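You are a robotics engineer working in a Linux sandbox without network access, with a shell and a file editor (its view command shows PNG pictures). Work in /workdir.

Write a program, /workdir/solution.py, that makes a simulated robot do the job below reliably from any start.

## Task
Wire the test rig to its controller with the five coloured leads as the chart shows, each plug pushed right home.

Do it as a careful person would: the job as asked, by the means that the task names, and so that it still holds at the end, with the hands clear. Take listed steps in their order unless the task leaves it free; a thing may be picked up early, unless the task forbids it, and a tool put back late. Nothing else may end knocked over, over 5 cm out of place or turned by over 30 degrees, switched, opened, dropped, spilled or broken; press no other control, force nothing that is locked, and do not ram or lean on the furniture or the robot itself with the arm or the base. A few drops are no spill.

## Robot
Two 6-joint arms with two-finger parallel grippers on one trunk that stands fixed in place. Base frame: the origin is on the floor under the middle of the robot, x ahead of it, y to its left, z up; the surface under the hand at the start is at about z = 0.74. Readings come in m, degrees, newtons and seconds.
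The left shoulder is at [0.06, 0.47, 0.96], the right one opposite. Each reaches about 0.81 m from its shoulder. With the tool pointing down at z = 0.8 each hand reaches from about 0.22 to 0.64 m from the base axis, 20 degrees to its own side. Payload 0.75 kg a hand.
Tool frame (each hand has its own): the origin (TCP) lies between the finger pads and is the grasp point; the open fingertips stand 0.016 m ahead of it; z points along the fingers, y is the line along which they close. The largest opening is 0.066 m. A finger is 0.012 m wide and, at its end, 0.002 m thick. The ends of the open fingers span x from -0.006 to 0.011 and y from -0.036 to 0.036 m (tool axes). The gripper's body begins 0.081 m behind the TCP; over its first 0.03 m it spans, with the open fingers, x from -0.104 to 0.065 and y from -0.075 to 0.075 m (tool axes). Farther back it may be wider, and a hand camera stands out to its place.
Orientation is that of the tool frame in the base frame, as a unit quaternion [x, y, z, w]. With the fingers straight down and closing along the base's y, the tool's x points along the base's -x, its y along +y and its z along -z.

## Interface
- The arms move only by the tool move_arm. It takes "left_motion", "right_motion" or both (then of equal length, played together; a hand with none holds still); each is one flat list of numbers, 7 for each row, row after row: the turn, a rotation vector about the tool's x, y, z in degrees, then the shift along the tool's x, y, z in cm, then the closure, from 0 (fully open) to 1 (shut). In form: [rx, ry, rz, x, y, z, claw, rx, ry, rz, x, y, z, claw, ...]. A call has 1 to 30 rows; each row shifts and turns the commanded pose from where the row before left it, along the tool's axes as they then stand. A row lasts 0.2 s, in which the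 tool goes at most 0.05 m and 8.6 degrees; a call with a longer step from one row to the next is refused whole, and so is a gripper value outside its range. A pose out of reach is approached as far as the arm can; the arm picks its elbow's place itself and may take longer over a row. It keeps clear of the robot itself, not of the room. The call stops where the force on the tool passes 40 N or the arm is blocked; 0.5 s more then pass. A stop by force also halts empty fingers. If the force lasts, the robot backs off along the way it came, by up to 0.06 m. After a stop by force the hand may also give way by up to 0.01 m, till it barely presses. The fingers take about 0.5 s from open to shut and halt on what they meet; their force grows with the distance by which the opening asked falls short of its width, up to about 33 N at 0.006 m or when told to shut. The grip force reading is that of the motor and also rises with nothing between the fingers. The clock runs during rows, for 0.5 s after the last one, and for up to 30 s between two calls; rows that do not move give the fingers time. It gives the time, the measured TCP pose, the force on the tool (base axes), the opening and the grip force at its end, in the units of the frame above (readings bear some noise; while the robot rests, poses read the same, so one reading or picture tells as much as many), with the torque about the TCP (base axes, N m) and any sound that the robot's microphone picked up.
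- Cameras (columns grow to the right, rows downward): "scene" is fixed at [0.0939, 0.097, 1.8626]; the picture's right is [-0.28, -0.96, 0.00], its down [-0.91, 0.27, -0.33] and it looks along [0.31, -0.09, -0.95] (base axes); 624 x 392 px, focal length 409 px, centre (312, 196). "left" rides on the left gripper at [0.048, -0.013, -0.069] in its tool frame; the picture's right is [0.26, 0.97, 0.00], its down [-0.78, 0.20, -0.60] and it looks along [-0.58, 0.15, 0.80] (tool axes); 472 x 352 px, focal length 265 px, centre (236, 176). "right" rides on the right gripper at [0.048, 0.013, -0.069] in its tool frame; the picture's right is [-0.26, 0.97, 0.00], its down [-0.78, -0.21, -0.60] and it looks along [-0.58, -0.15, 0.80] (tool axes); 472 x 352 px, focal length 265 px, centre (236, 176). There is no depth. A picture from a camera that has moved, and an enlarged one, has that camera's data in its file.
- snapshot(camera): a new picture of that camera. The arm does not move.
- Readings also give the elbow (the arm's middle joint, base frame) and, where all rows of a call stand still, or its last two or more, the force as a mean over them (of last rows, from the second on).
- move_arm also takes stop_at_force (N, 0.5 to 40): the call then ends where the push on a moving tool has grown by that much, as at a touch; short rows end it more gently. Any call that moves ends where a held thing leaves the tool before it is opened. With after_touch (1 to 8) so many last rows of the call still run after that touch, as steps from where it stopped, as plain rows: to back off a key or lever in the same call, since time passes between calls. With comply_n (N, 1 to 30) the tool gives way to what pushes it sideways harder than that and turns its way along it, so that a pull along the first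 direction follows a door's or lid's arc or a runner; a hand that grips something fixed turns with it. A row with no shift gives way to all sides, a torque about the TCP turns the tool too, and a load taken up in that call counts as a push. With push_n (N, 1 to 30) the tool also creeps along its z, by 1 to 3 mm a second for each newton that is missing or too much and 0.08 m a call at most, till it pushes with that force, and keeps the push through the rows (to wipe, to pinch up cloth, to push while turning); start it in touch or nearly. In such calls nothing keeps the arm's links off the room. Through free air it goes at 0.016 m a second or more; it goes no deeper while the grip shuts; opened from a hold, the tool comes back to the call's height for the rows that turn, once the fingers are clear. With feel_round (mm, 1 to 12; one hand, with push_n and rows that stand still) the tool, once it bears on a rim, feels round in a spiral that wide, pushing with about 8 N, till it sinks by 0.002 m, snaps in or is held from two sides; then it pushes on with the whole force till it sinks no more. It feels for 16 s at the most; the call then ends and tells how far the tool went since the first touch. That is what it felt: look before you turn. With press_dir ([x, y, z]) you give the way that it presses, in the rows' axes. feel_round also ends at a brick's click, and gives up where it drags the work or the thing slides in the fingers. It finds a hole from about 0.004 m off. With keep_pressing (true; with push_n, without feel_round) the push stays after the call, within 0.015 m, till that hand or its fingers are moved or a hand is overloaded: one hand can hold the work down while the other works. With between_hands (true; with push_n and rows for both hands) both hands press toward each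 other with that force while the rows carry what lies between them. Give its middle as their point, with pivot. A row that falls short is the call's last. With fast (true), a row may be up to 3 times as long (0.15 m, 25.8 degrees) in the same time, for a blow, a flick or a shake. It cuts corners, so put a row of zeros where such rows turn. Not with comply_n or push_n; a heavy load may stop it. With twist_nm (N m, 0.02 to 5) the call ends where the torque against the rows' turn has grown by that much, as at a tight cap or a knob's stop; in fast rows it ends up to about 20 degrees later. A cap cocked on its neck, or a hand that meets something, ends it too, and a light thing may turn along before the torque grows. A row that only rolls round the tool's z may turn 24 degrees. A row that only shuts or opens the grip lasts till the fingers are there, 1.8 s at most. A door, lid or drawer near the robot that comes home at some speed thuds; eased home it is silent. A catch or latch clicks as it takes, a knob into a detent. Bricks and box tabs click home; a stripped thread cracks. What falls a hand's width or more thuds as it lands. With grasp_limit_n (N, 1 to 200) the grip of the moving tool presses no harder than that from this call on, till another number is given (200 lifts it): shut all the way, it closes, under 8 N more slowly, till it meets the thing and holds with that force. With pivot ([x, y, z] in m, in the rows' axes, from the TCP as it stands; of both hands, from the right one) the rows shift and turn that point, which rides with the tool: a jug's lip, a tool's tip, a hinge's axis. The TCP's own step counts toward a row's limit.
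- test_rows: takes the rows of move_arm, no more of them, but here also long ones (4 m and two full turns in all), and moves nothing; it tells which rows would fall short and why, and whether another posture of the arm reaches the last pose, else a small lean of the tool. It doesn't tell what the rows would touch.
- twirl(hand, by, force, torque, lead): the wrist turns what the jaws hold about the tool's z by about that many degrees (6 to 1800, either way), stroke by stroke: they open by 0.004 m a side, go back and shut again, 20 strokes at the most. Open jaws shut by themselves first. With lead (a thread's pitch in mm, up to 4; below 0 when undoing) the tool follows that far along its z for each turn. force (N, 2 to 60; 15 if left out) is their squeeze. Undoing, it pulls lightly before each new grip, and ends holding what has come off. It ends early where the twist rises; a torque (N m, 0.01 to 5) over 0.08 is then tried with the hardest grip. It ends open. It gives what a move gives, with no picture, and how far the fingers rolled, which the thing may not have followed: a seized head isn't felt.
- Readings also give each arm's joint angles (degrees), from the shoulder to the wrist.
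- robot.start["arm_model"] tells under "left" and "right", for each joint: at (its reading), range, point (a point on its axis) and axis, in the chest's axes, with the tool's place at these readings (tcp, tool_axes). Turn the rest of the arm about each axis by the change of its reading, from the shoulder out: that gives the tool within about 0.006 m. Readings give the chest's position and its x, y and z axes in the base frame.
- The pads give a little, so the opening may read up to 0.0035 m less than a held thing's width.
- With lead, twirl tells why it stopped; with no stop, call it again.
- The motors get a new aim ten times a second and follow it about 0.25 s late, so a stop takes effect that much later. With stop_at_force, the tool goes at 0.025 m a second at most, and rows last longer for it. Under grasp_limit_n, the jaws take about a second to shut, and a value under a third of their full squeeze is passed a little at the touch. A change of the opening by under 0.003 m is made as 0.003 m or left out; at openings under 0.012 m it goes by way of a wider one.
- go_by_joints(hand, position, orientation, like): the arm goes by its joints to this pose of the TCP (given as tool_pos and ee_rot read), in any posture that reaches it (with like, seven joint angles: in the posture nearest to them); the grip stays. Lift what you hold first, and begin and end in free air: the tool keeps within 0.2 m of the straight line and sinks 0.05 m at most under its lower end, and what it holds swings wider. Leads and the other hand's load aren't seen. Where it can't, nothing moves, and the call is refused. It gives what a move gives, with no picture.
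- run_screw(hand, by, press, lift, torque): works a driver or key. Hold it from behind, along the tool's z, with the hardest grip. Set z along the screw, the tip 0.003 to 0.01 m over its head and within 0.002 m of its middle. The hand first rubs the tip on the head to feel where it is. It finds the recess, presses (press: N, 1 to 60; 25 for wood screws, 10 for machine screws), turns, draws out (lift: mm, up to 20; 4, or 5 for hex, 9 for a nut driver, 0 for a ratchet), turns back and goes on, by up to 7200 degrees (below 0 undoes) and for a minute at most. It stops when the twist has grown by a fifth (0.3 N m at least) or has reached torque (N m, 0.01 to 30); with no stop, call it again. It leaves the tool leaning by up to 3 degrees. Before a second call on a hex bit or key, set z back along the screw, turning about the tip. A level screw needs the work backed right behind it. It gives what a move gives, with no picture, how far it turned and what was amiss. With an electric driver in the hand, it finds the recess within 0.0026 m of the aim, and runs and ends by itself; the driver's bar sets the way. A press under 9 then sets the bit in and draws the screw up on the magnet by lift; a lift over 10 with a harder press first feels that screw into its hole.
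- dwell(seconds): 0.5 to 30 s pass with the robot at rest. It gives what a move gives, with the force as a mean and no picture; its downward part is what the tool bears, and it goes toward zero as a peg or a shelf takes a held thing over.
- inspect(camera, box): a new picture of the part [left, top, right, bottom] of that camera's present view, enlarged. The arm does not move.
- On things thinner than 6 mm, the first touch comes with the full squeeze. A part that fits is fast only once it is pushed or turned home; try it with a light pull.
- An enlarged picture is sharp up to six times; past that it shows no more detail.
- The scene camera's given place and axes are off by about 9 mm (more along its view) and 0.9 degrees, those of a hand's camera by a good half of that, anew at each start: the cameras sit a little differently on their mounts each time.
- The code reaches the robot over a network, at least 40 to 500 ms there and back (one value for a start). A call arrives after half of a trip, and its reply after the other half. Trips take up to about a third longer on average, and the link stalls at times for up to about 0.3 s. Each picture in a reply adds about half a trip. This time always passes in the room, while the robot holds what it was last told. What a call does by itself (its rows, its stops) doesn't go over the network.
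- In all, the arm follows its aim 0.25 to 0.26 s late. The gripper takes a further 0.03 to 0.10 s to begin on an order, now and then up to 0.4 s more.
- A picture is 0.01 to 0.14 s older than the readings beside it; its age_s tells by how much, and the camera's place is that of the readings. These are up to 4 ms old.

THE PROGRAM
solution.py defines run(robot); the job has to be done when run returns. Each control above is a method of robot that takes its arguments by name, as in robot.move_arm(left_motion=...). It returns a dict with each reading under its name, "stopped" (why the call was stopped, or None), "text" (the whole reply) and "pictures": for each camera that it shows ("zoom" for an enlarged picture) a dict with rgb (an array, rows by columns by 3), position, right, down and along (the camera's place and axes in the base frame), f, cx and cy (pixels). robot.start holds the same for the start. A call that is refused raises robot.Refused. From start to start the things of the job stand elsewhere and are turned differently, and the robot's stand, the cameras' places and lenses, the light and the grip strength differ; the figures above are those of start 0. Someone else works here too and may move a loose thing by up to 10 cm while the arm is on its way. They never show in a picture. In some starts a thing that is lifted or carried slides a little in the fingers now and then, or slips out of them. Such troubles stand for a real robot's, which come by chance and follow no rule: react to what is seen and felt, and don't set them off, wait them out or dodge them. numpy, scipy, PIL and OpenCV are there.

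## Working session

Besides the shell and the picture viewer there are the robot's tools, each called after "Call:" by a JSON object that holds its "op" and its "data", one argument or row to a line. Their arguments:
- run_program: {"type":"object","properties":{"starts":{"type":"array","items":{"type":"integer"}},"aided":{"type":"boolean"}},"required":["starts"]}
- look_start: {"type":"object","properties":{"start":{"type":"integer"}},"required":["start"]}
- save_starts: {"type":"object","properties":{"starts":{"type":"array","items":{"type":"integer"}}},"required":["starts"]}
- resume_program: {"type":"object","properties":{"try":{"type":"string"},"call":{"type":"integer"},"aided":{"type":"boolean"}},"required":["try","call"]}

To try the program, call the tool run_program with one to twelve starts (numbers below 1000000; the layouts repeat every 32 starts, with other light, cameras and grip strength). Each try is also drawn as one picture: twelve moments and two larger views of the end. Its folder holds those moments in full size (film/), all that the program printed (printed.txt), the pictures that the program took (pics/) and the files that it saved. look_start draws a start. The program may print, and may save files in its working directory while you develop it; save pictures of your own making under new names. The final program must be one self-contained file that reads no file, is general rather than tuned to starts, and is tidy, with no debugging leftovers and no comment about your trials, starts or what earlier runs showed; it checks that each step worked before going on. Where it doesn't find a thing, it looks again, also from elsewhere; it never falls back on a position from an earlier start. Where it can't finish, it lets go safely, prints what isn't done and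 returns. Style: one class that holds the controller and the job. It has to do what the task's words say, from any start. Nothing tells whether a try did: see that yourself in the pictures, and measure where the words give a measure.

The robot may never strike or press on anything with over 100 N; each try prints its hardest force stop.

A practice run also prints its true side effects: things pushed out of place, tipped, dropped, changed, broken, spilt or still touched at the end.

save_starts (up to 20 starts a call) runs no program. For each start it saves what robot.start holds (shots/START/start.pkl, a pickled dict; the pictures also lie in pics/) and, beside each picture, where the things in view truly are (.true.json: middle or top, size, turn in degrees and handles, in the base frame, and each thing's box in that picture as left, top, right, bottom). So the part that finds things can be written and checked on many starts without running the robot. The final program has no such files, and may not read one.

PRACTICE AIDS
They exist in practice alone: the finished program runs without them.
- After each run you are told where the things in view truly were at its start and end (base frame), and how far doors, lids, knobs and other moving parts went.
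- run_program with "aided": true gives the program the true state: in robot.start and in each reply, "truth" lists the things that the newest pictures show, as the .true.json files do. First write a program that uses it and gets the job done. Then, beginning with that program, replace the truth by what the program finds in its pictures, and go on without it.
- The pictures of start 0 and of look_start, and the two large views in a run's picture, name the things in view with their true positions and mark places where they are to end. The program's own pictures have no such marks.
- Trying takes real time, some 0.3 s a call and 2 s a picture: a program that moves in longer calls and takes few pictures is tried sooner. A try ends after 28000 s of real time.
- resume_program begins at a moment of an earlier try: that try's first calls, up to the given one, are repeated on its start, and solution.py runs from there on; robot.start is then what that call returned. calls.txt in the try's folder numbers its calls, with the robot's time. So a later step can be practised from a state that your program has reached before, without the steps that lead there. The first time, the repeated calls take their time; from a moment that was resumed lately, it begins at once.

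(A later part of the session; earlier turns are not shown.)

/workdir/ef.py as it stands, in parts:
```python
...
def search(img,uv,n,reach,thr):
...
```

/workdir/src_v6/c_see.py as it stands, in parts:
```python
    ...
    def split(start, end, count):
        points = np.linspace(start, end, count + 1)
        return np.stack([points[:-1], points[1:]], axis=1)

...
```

View /workdir/v/m.png

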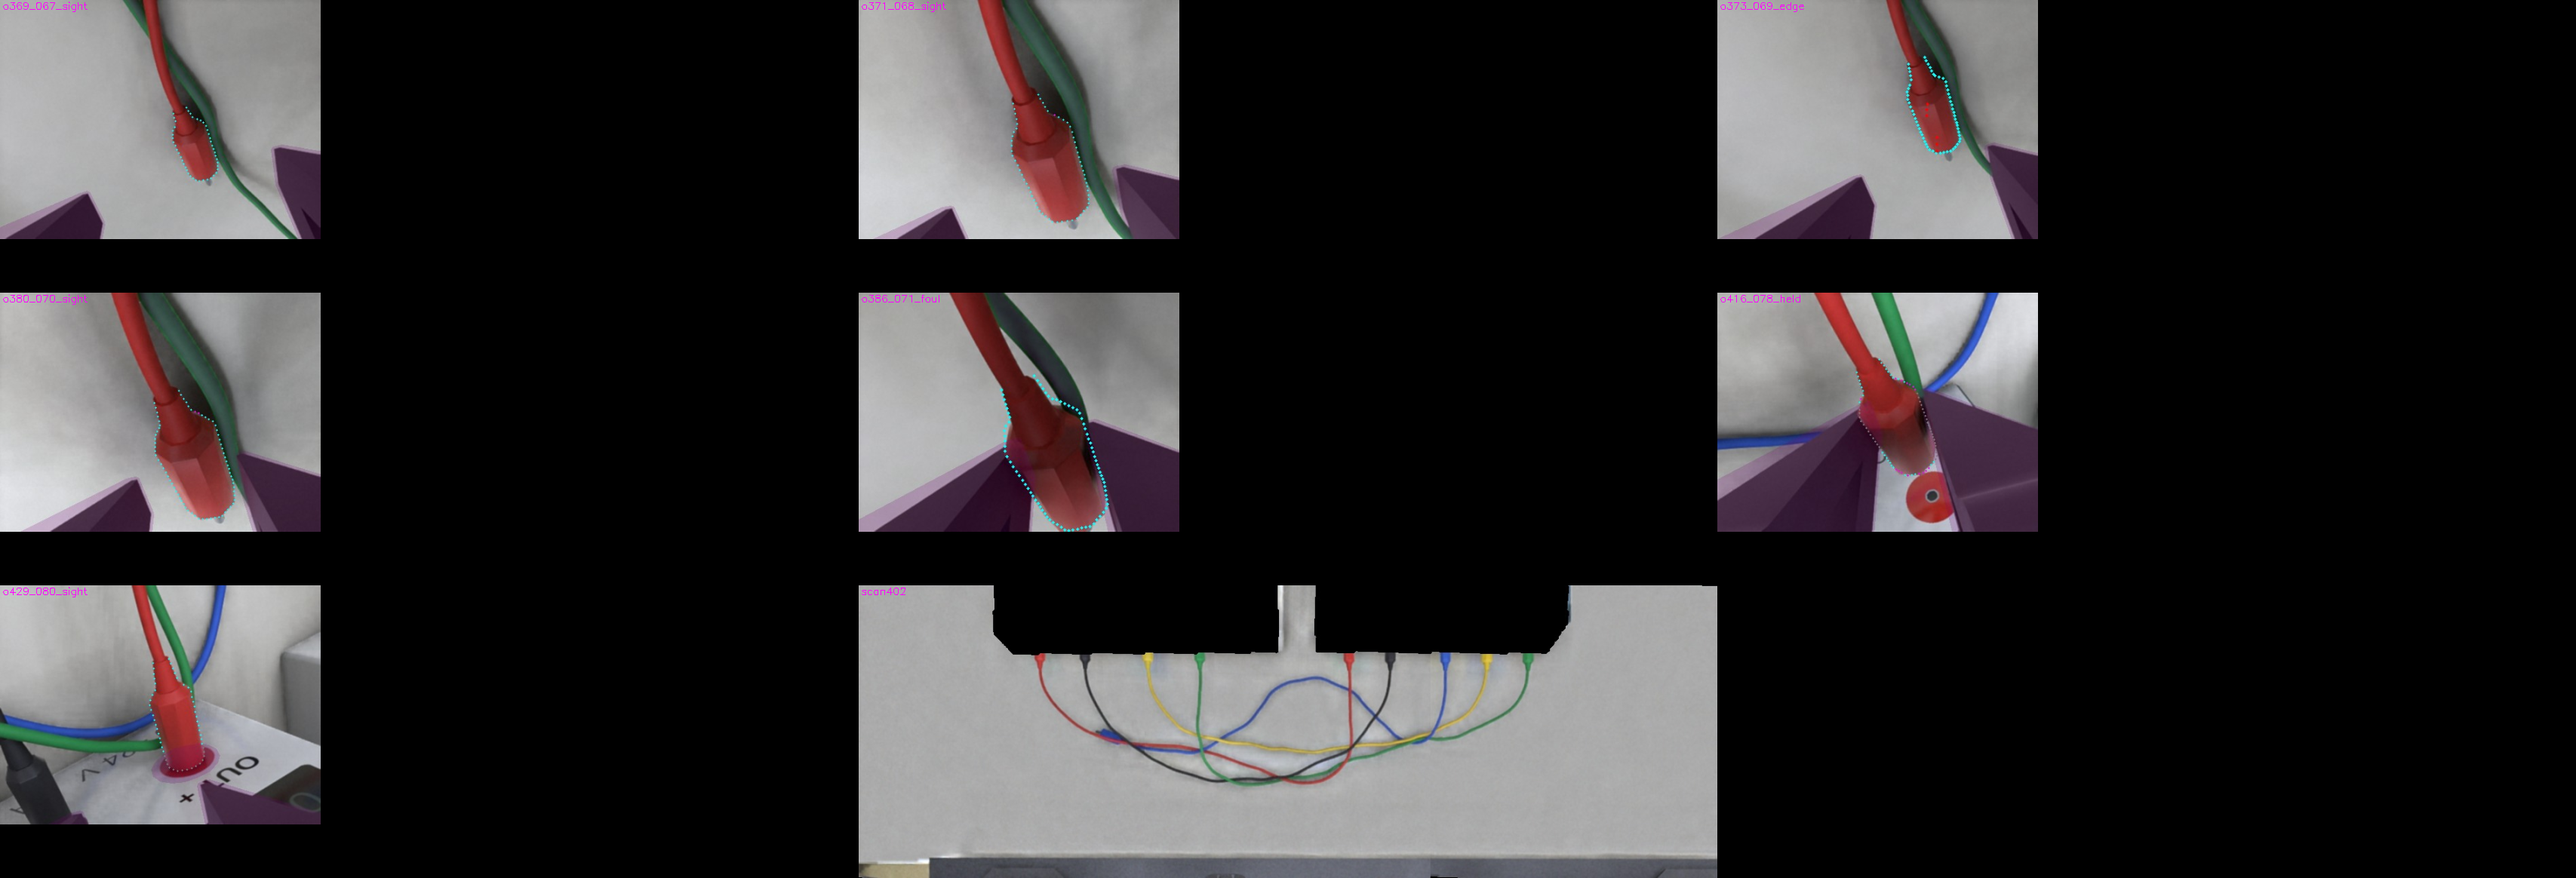

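```bash
cd /workdir && python3 - <<'EOF'
import glob,re,collections
C=collections.Counter(); big=[]
for d in sorted(glob.glob('runs/02[126]_*')+glob.glob('runs/03[027]_*')):
    plan=None; edge=False; L=open(d+'/log.txt').read().split('\n')
    for i,l in enumerate(L):
        m=re.search(r'plan \w+ \((.*?)\) (\w+)',l)
        if m: plan=m[1],m[2]; edge=False
        if ' edge ' in l: edge=True
        if ' tug ' in l: plan=None
        m=re.search(r'\[(\d+)\] gripped (\w+) (\S+)',l)
        if m and plan and not plan[0].startswith('0.043'):
            o=float(m[3]); C[round(o*1e4),plan[1]]+=1
            if o>=.0149: big.append((d[5:8]+d[14:],m[1],o,plan,edge))
print(sorted(C.items()))
for b in big: print(b)
EOF
```

```text
[((0, 'False'), 78), ((0, 'True'), 21), ((73, 'False'), 1), ((120, 'True'), 1), ((140, 'False'), 1), ((141, 'False'), 1), ((142, 'False'), 3), ((142, 'True'), 2), ((143, 'False'), 7), ((143, 'True'), 34), ((144, 'False'), 31), ((144, 'True'), 103), ((145, 'False'), 27), ((145, 'True'), 121), ((146, 'False'), 64), ((146, 'True'), 289), ((147, 'False'), 22), ((147, 'True'), 107), ((148, 'False'), 8), ((148, 'True'), 39), ((149, 'False'), 4), ((149, 'True'), 18), ((150, 'False'), 2), ((150, 'True'), 1), ((151, 'True'), 1), ((163, 'False'), 1)]
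('0219', '219', 0.015, ('0.016, 10, 25.0, 24, 0.023, 0.0', 'False'), False)
('0219', '499', 0.015, ('0.016, 0, 25.0, 0, 0.024, 0.0005', 'True'), False)
('0219', '562', 0.015, ('0.016, 0, 10, 0, 0.024, 0.004', 'False'), False)
('02212', '37', 0.0149, ('0.016, 0, 25.0, -8, 0.024, 0.0005', 'True'), False)
('02212', '46', 0.0149, ('0.016, 0, 25.0, 0, 0.024, 0.0005', 'True'), False)
('02212', '98', 0.0149, ('0.016, 0, 25.0, -8, 0.024, 0.0005', 'True'), False)
('02212', '109', 0.0149, ('0.016, 0, 25.0, 0, 0.024, 0.0005', 'True'), False)
('02212', '184', 0.0149, ('0.016, 0, 25.0, 0, 0.024, 0.0005', 'True'), False)
('02212', '212', 0.0149, ('0.016, 0, 25.0, 0, 0.024, 0.0005', 'True'), False)
('02212', '262', 0.0149, ('0.016, 0, 10, 32, 0.021, 0.0', 'False'), False)
('02212', '294', 0.0149, ('0.024, 0, 10, 0, 0.024, 0.0005', 'False'), False)
('02212', '308', 0.0149, ('0.016, 0, 25.0, 0, 0.024, 0.0005', 'True'), False)
('02212', '317', 0.0149, ('0.016, 0, 25.0, 0, 0.024, 0.0005', 'True'), False)
('02212', '368', 0.0149, ('0.016, 0, 25.0, 0, 0.024, 0.0005', 'True'), False)
('02212', '394', 0.0149, ('0.016, 0, 25.0, 0, 0.024, 0.0005', 'True'), False)
('02212', '405', 0.0149, ('0.016, 0, 10, -24, 0.021, 0.0', 'False'), False)
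('02212', '428', 0.0149, ('0.016, 0, 25.0, 0, 0.024, 0.0005', 'True'), False)
('02212', '477', 0.0149, ('0.016, 0, 25.0, 0, 0.024, 0.0005', 'True'), False)
('02227', '78', 0.0149, ('0.016, 0, 25.0, 0, 0.024, 0.0005', 'True'), False)
('02241', '245', 0.0163, ('0.016, 0, 10, 0, 0.024, 0.004', 'False'), False)
('02619', '231', 0.0149, ('0.016, 0, 25.0, 0, 0.024, 0.0005', 'True'), False)
('0301001', '50', 0.0149, ('0.016, 10, 25.0, 24, 0.023, 0.0', 'False'), False)
('0301001', '286', 0.0149, ('0.016, 0, 25.0, 0, 0.024, 0.0005', 'True'), True)
('0373017', '383', 0.0151, ('0.016, 0, 25.0, 0, 0.024, 0.0005', 'True'), True)
('0373023', '267', 0.0149, ('0.016, 0, 25.0, 0, 0.024, 0.0005', 'True'), False)
('0373026', '272', 0.0149, ('0.016, 0, 25.0, 0, 0.024, 0.0005', 'True'), False)
('0373029', '431', 0.0149, ('0.016, 0, 25.0, 0, 0.024, 0.0005', 'True'), False)
```

```bash
cd /workdir && cp solution.py solution_dev_037.py && cat mk.py && python3 mk.py && wc solution.py && python3 -m py_compile solution.py && sed -n 1,420p solution.py
```

```text
import sys,dev,re
src=dev.source()
if len(sys.argv)==1: src=re.sub(r'(?m)^ *self\.note\(.*\n','',src)
for f in sys.argv[1:]: src+='\n'+open(f).read()
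open('/workdir/solution.py','w').write(src); compile(src,'s','exec')
 1451  9097 77307 solution.py
"""Wire the test rig to its controller with the five coloured leads.

The scene camera shows where the boxes and the loose plugs lie.  Each hand
camera is calibrated on its own fingers and then measures plugs and sockets by
fitting their outlines.  The left hand serves the rig, the right hand the
controller.  Lengths are in metres; poses are 4 x 4 matrices in the base frame.
"""
from copy import deepcopy
from itertools import combinations, permutations, product
from types import SimpleNamespace

import cv2
import numpy as np
from scipy.optimize import least_squares
from scipy.spatial.transform import Rotation

TABLE = 0.74
SIDE = {"left": 1.0, "right": -1.0}
OTHER = {"left": "right", "right": "left"}
JOINTS = [0, 1, 3, 4, 5, 6]
# Where the full turn begins within which each joint's angle is counted; the wrist never goes the long way round.
WINDOWS = np.radians([-180, -180, -180, -180, -180, -125])
# The angle by which a joint trails its command, and how it grows for each metre of reach.
FRICTION = np.radians([0.15, 0.4, 0.33, 0, 0.18, 0])
FRICTION_PER_REACH = np.radians([0, 1.15, 0, 0, 0, 0])
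# The joints' stiffness in N m per radian.
STIFFNESS = np.array([150.0, 105.0, 225.0, 80.0, 90.0, 20.0])
MOST_SAG = np.array([0.02] * 3 + [0.05] * 3)
# The most that the joints' friction alone shows as a force, in newtons.
MOST_FRICTION = 19.0

# A plug's frame: origin in the middle of its front face, x along the pin.
PLUG_RADIUS, PLUG_BODY, PLUG_LENGTH, CORD_LENGTH = 0.0074, 0.0275, 0.041, 0.63
PIN = {"red": 0.014, "black": 0.014, "yellow": 0.009, "green": 0.009, "blue": 0.009}
# What a lying plug looks like from above: ranges in mm along and across it from its body's middle,
# and how much its colour there speaks for it.  They are the body, the cord, and the table around them.
PLUG_PATTERN = (((-14, 14), (-9, 6.5), 1.0), ((-36, -17), (-9, 2), 0.3), ((-22, 22), (10.5, 15), -1.2),
                ((-36, -24), (5.5, 10), -0.4), ((20, 34), (-9, 6), -0.6))
CHART = {"red": (0, 0), "black": (1, 1), "yellow": (2, 3), "green": (3, 4), "blue": (4, 2)}

# A box's frame: origin in the middle of its front bottom edge, x into the box.
RIG = dict(name="rig", width=0.39, depth=0.17, height=0.085, socket_height=0.05,
           sockets=(0.155, 0.09, 0.0, -0.075, -0.15), machinery=(0.04, 0.21), least_tilt=24.0)
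CONTROLLER = dict(name="controller", width=0.34, depth=0.16, height=0.125, socket_height=0.05,
                  sockets=(0.13, 0.07, -0.01, -0.07, -0.13), machinery=(0.14, 0.3), least_tilt=18.0)
BOX_SPACING = 0.421
DISC_RADIUS = 0.0115

# Corners of a finger in the tool frame, y counted outward from its pad.
TIP_BACK, TIP_OUTER, TIP_FRONT = (0.008, 0, 0.016), (0.008, 0.0019, 0.016), (-0.0018, 0, 0.016)
RIDGE_BACK, RIDGE_FRONT = (0.014, 0.015, -0.014), (-0.0127, 0.003, -0.014)
KNUCKLE = ((0.02, 0.028, -0.044), (0.03, 0.006, -0.044), (-0.0236, 0.006, -0.044),
           (0.026, 0.03, -0.06), (0.026, 0.007, -0.06), (-0.02, 0.007, -0.06))
HEEL = (0.011, 0.0019, 0.016)
FULL_OPENING = 0.066
# Edges of the gripper's rail, housing and camera, as x, half width and z.
BODY = ((-0.025, 0.076, -0.078), (0.025, 0.076, -0.078), (-0.025, 0.076, -0.1), (0.025, 0.076, -0.1),
        (-0.104, 0.04, -0.1), (-0.113, 0.04, -0.123), (-0.06, 0.04, -0.09), (0.066, 0.035, -0.06))

# The robot keeps its hands out of the space behind this x and below this z.
TRUNK = (0.172, 0.93)

TILT = 25.0
# How far behind a plug's face the fingers may take it, with the openings that they then read.
ON_BODY, ON_SLEEVE = (0.0135, 0.0165), (0.002, 0.009)
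FIRM_PLACE = 0.016
GRIP_PLACES = {FIRM_PLACE: ON_BODY, 0.008: ON_BODY, 0.024: ON_BODY, 0.043: ON_SLEEVE}
# The steps, in newtons, by which a plug is pushed home, and those for one that has resisted.
PUSHES, FIRM_PUSHES = (2, 6, 9, 12, 14, 16, 18, 20, 22), (2, 6, 9, 12, 30)
HOME_GAP = 0.0018


def frame(position=(0, 0, 0), rotation=None):
    pose = np.eye(4)
    pose[:3, 3] = position
    if rotation is not None:
        pose[:3, :3] = rotation
    return pose


def turn(axes, *degrees):
    """The pose turned about its own axes, one after the other."""
    angles = degrees if len(degrees) > 1 else degrees[0]
    return frame(rotation=Rotation.from_euler(axes.upper(), angles, degrees=True).as_matrix())


def carry(pose, points):
    return np.asarray(points) @ pose[:3, :3].T + pose[:3, 3]


def gap(goal, pose):
    """Shift and rotation vector, in base axes, that take pose to goal."""
    spin = Rotation.from_matrix(goal[:3, :3] @ pose[:3, :3].T).as_rotvec()
    return np.r_[goal[:3, 3] - pose[:3, 3], spin]


def nudge(pose, change):
    """The inverse of gap."""
    spin = Rotation.from_rotvec(change[3:]).as_matrix()
    return frame(pose[:3, 3] + change[:3], spin @ pose[:3, :3])


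def is_close(goal, pose, distance, degrees):
    way = gap(goal, pose)
    return norm(way[:3]) < distance and norm(way[3:]) < np.radians(degrees)


def heading(pose):
    return np.degrees(np.arctan2(pose[1, 0], pose[0, 0]))


def dip(pose):
    return np.degrees(np.arcsin(-pose[2, 0]))


def attitude(tilt, roll=0.0):
    """The tool's axes in the frame of a plug that it holds from above."""
    return turn("xy", roll, 180.0 - tilt)


def hovering(tool):
    """The pose from which the hand camera looks at what the tool is to grip."""
    return tool @ frame((0.025, 0, -0.085))


inverse = np.linalg.inv
norm = np.linalg.norm


class Wiring:
    def __init__(self, robot):
        self.robot = robot
        self.state = robot.start
        self.arms = {hand: self.describe_arm(hand) for hand in SIDE}
        self.boxes = {"left": SimpleNamespace(**RIG, surveyed=False),
                      "right": SimpleNamespace(**CONTROLLER, surveyed=False)}
        self.scene = self.view_of(robot.start["pictures"]["scene"])
        # How far each plug that is in its socket stands out, by hand and colour.
        self.plugged = {}
        self.table = None
        self.troubles = []
        self.shunned = []

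    def describe_arm(self, hand):
        start = self.robot.start
        model = {key: np.array(value) for key, value in start["arm_model"][hand].items()}
        chest = frame(start["chest position"], np.transpose(start["chest axes"]))
        axes = model["axis"][JOINTS] @ chest[:3, :3].T
        picture = self.view_of(start["pictures"][hand])
        reading = self.reading(hand)
        return SimpleNamespace(
            axes=axes / norm(axes, axis=1)[:, None], points=carry(chest, model["point"][JOINTS]),
            rest=np.radians(model["at"][JOINTS]), limits=np.radians(model["range"][JOINTS]), tool=reading,
            offsets=np.zeros(6), aim=reading, lead=np.zeros(6), sag=np.zeros(6), claw=0.0, load=None,
            lens=picture, mount=inverse(reading) @ picture.pose)

    def reading(self, hand):
        rotation = Rotation.from_quat(self.state[hand + "_ee_rot"]).as_matrix()
        return frame(self.state[hand + "_tool_pos"], rotation)

    def pose(self, hand):
        """The tool's true pose: its reading, corrected for the joints' offsets."""
        return self.correction(hand, self.joints(hand), self.arms[hand].offsets) @ self.reading(hand)

    def correction(self, hand, angles, offsets):
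        return self.forward(hand, angles + offsets)[0] @ inverse(self.forward(hand, angles)[0])

    def opening(self, hand):
        return self.state[hand + "_opening"]

    def force(self, hand):
        return np.array(self.state[hand + "_ft_force"])

    def joints(self, hand):
        return np.radians(self.state[hand + "_joint angles"])[JOINTS]

    def forward(self, hand, angles):
        """The tool's pose and Jacobian at these joint angles."""
        arm, link, lines = self.arms[hand], np.eye(4), []
        spins = Rotation.from_rotvec(arm.axes * (angles - arm.rest)[:, None]).as_matrix()
        for axis, point, spin in zip(arm.axes, arm.points, spins):
            lines.append((link[:3, :3] @ axis, carry(link, point)))
            link = link @ frame(point - spin @ point, spin)
        tool = link @ arm.tool
        axes, points = np.swapaxes(lines, 0, 1)
        return tool, np.hstack([np.cross(axes, tool[:3, 3] - points), axes]).T

    def solve(self, hand, pose, angles):
        """Joint angles near the given ones that reach the pose, or None."""
        for _ in range(30):
            tool, jacobian = self.forward(hand, angles)
            miss = gap(pose, tool)
            if np.abs(miss).max() < 3e-5:
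                return angles
            step = np.linalg.solve(jacobian.T @ jacobian + 1e-6 * np.eye(6), jacobian.T @ miss)
            angles = angles + step * min(1.0, 0.4 / np.abs(step).max())
        return None

    def posture(self, hand, pose, near=None):
        """Joint readings that reach a true pose, or None.

        A short way from the readings given as near, the arm keeps its posture;
        elsewhere it takes the one whose wrist is not flipped.
        """
        arm = self.arms[hand]
        if near is not None and is_close(pose, self.forward(hand, near + arm.offsets)[0], 0.06, 25):
            angles = self.solve(hand, pose, near + arm.offsets)
            if angles is not None:
                return angles - arm.offsets
        angles = self.solve(hand, pose, arm.rest)
        if angles is None:
            return None
        if angles[4] < 0:
            angles = angles * (1, 1, 1, 1, -1, 1) + np.radians([0, 0, 0, 180, 0, 180])
        return (angles - arm.offsets - WINDOWS) % (2 * np.pi) + WINDOWS

    def spare_reach(self, hand, pose):
        """How many degrees the joints stay off their ends and singularities at this pose."""
        angles, limits = self.posture(hand, pose), self.arms[hand].limits
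        if angles is None:
            return -90.0
        spare = np.degrees(np.minimum(angles - limits[:, 0], limits[:, 1] - angles).min())
        # Long before the arm is stretched out, its friction begins to swamp the force reading.
        stretch = np.interp(np.degrees(angles[2]), (0, 33, 75), (-12.5, 4, 12))
        return min(spare, stretch, np.degrees(angles[4]) - 4)

    def aims_between(self, hand, start, end, count, push):
        """Commands that take the tool straight between two postures, the wrist turning evenly.

        Each joint's command leads it by what its friction and its share of the push take.
        """
        arm, aims, last = self.arms[hand], [], start
        first, final = (self.forward(hand, angles)[0][:3, 3] for angles in (start, end))
        for share in np.arange(1, count + 1) / count:
            angles, point = start + share * (end - start), first + share * (final - first)
            for _ in range(4):
                tool, jacobian = self.forward(hand, angles)
                angles[:3] += np.linalg.solve(jacobian[:3, :3], point - tool[:3, 3])
            step, give, last = (angles - last) * count, 0.0, angles
            if push is not None:
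                step = np.linalg.lstsq(jacobian, np.r_[push / norm(push), 0, 0, 0], rcond=0.01)[0]
                give = jacobian.T @ np.r_[push, np.cross(0.012 * tool[:3, 2], push)] / STIFFNESS
            friction = FRICTION + FRICTION_PER_REACH * norm((point - arm.points[1])[:2])
            arm.lead = np.where(np.abs(step) > 0.001, np.sign(step) * friction, arm.lead)
            aims.append(nudge(tool, arm.sag + jacobian @ (arm.lead + give)))
        return aims

    def rows_to(self, hand, aims, stride):
        """Rows that take the commanded pose through these poses."""
        arm, rows = self.arms[hand], []
        for aim in aims:
            whole = gap(aim, arm.aim)
            count = max(1, int(np.ceil(max(norm(whole[:3]) / stride, norm(whole[3:]) / 0.145))))
            for _ in range(count):
                back = arm.aim[:3, :3].T / count
                row = [*np.degrees(back @ whole[3:]), *(100 * back @ whole[:3]), arm.claw]
                arm.aim = nudge(arm.aim, whole / count)
                rows.append([float(value) for value in row])
        return rows

    def play(self, rows):
        """Send rows to one or both hands; returns why they were stopped, or None."""
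        for first in range(0, max(map(len, rows.values())), 30):
            motions = {hand + "_motion": sum(own[first:first + 30], []) for hand, own in rows.items()}
            self.state = self.robot.move_arm(**motions)
            if self.state["stopped"]:
                for hand in rows:
                    self.drop_aim(hand)
                return self.state["stopped"]
        return None

    def drop_aim(self, hand):
        """Take the commanded pose to be the measured one."""
        arm = self.arms[hand]
        arm.aim, arm.lead, arm.sag = self.reading(hand), np.zeros(6), np.zeros(6)

    def gauge_sag(self, hand):
        """See how far the arm rests off its command."""
        arm = self.arms[hand]
        sag = gap(arm.aim, self.reading(hand)) - self.forward(hand, self.joints(hand))[1] @ arm.lead
        arm.sag = np.clip(sag, -MOST_SAG, MOST_SAG)
        # Only a load could hold it farther off, so without one the robot has cut the command short.
        if np.any(arm.sag != sag) and norm(self.force(hand)) < MOST_FRICTION:
            self.drop_aim(hand)

    def still(self, hand):
        return [0.0] * 6 + [self.arms[hand].claw]

    def drive(self, ways, stride=0.04, push=None):
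        """Take each hand through its poses, in step; returns why they were stopped, or None."""
        starts, rows, legs = {}, {hand: [] for hand in ways}, []
        for hand in ways:
            if push is None:
                self.gauge_sag(hand)
            starts[hand] = self.posture(hand, self.pose(hand), self.joints(hand))
        for poses in zip(*ways.values()):
            ends = {hand: self.posture(hand, pose, starts[hand]) for hand, pose in zip(ways, poses)}
            if any(angles is None for angles in (*starts.values(), *ends.values())):
                return "a pose is out of reach"
            ends = {hand: np.clip(ends[hand], *(self.arms[hand].limits + (0.04, -0.04)).T) for hand in ways}
            legs.append({hand: (starts[hand], ends[hand]) for hand in ways})
            starts = ends
        for leg in legs:
            count = max(self.steps(hand, *leg[hand], stride) for hand in ways)
            for hand in ways:
                aims = self.aims_between(hand, *leg[hand], count, push)
                rows[hand] += self.rows_to(hand, aims, min(1.5 * stride, 0.049))
            length = max(map(len, rows.values())) + (count > 3 and leg is legs[-1])
            for hand, own in rows.items():
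                own += [self.still(hand)] * (length - len(own))
        return self.play(rows)

    def steps(self, hand, start, end, stride):
        way = gap(self.forward(hand, end)[0], self.forward(hand, start)[0])
        return 1 + int(max(norm(way[:3]) / stride, norm(way[3:]) / 0.125, np.abs(end - start).max() / 0.16))

    def move_hands(self, ways, stride=0.04):
        stopped = self.drive(ways, stride)
        if stopped:
            raise RuntimeError(stopped)

    def move(self, hand, *poses, stride=0.04):
        self.move_hands({hand: poses}, stride)

    def settle(self, hand, goal, within, tries):
        """Work the tool onto the goal, unless it bears on the table."""
        for _ in range(tries):
            if not is_close(goal, self.pose(hand), within, 1.0) and self.force(hand)[2] < 15:
                self.move(hand, goal, stride=0.012)

    def set_claw(self, hand, opening):
        """Set the opening that the fingers take during the next move."""
        self.arms[hand].claw = float(np.clip(1 - opening / FULL_OPENING, 0, 1))

    def set_opening(self, hand, opening):
        self.set_claw(hand, opening)
        self.play({hand: [self.still(hand)]})

    # -------------------------------------------------------------- pictures

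    @staticmethod
    def view_of(picture):
        """A picture with its camera, coloured so that the table and panels read 1, 1, 1."""
        axes = np.column_stack([picture["right"], picture["down"], picture["along"]])
        rgb = picture["rgb"].astype(np.float32) + 1
        pixels = rgb[::4, ::4].reshape(-1, 3)
        darkest = pixels.min(axis=1)
        bright = np.median(pixels[darkest >= np.percentile(darkest, 70)], axis=0)
        pale = pixels[np.ptp(np.log(pixels / bright), axis=1) < 0.4]
        level = pale.mean(axis=1)
        lit = level > 0.65 * np.percentile(level, 90)
        # Pixels that are burnt out tell nothing of the hue.
        sound = lit & (pale.max(axis=1) < 250)
        hue = np.median((pale / level[:, None])[sound if sound.sum() > 30 else lit], axis=0)
        white = hue * np.median(level[lit])
        return SimpleNamespace(
            rgb=cv2.GaussianBlur(rgb / white, (0, 0), 0.7), hidden=np.zeros(rgb.shape[:2], np.uint8),
            pose=frame(picture["position"], Rotation.from_matrix(axes).as_matrix()),
            focal=picture["f"], centre=np.array([picture["cx"], picture["cy"]]),
            size=np.array(rgb.shape[1::-1]))

    def look(self, camera, at=None):
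        """A new picture, enlarged to just take in the given points if there are any."""
        arm = self.arms.get(camera)
        lens = SimpleNamespace(**vars(arm.lens if arm else self.scene))
        if arm:
            lens.pose = self.pose(camera) @ arm.mount
        if at is None:
            reply, name = self.robot.snapshot(camera=camera), camera
        else:
            pixels = np.clip(self.project(lens, at), 0, lens.size)
            half = lens.size * np.clip((np.ptp(pixels, axis=0) / lens.size).max(), 0.2, 1) / 2
            middle = np.clip((pixels.min(axis=0) + pixels.max(axis=0)) / 2, half, lens.size - half)
            box = [int(round(value)) for value in (*(middle - half), *(middle + half))]
            reply, name = self.robot.inspect(camera=camera, box=box), "zoom"
        self.state = {**self.state, **reply}
        view = self.view_of(reply["pictures"][name])
        view.pose = self.pose(camera) @ arm.mount if arm else lens.pose
        if arm:
            self.hide_fingers(view, self.pose(camera), self.opening(camera))
        return view

    @staticmethod
    def project(view, points):
        local = carry(inverse(view.pose), points)
        return view.centre + view.focal * local[..., :2] / np.maximum(local[..., 2:], 1e-3)

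    @staticmethod
    def sample(image, pixels, outside=np.nan):
        grid = np.clip(pixels - 0.5, -9, 9999).astype(np.float32).reshape(len(pixels), -1, 2)
        values = cv2.remap(image, grid, None, cv2.INTER_LINEAR, borderValue=(outside,) * 4)
        return values.reshape(pixels.shape[:-1] + image.shape[2:])

    def hide(self, view, corners, margin=0.0):
        """Mark a convex solid as something that the picture cannot see past."""
        hull = cv2.convexHull(np.clip(self.project(view, corners), -9999, 9999).astype(np.int32))
        cv2.fillConvexPoly(view.hidden, hull, 1)
        cv2.polylines(view.hidden, [hull], True, 1, 1 + int(2 * margin * view.focal))

    @staticmethod
    def finger(corners, side, opening):
        return (np.array(corners) + (0, opening / 2, 0)) * (1, side, 1)

    def hide_fingers(self, view, tool, opening):
        for side in (-1, 1):
            corners = self.finger((TIP_BACK, TIP_OUTER, TIP_FRONT, *KNUCKLE), side, opening)
            self.hide(view, carry(tool, corners), margin=0.007)

    def flatten(self, view, points):
        """The picture's colours at a grid of points; NaN where it does not show them."""
        pixels = self.project(view, points)
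        rgb = self.sample(view.rgb, pixels)
        rgb[self.sample(view.hidden, pixels, 1) > 0] = np.nan
        return rgb

    @staticmethod
    def is_colour(rgb, colour, afar=False):
        red, green, blue = np.moveaxis(np.log(rgb + 0.05), -1, 0)
        if colour == "black":
            # The black plastic is a little bluer than the table, and shadows are less so; from afar it looks paler.
```

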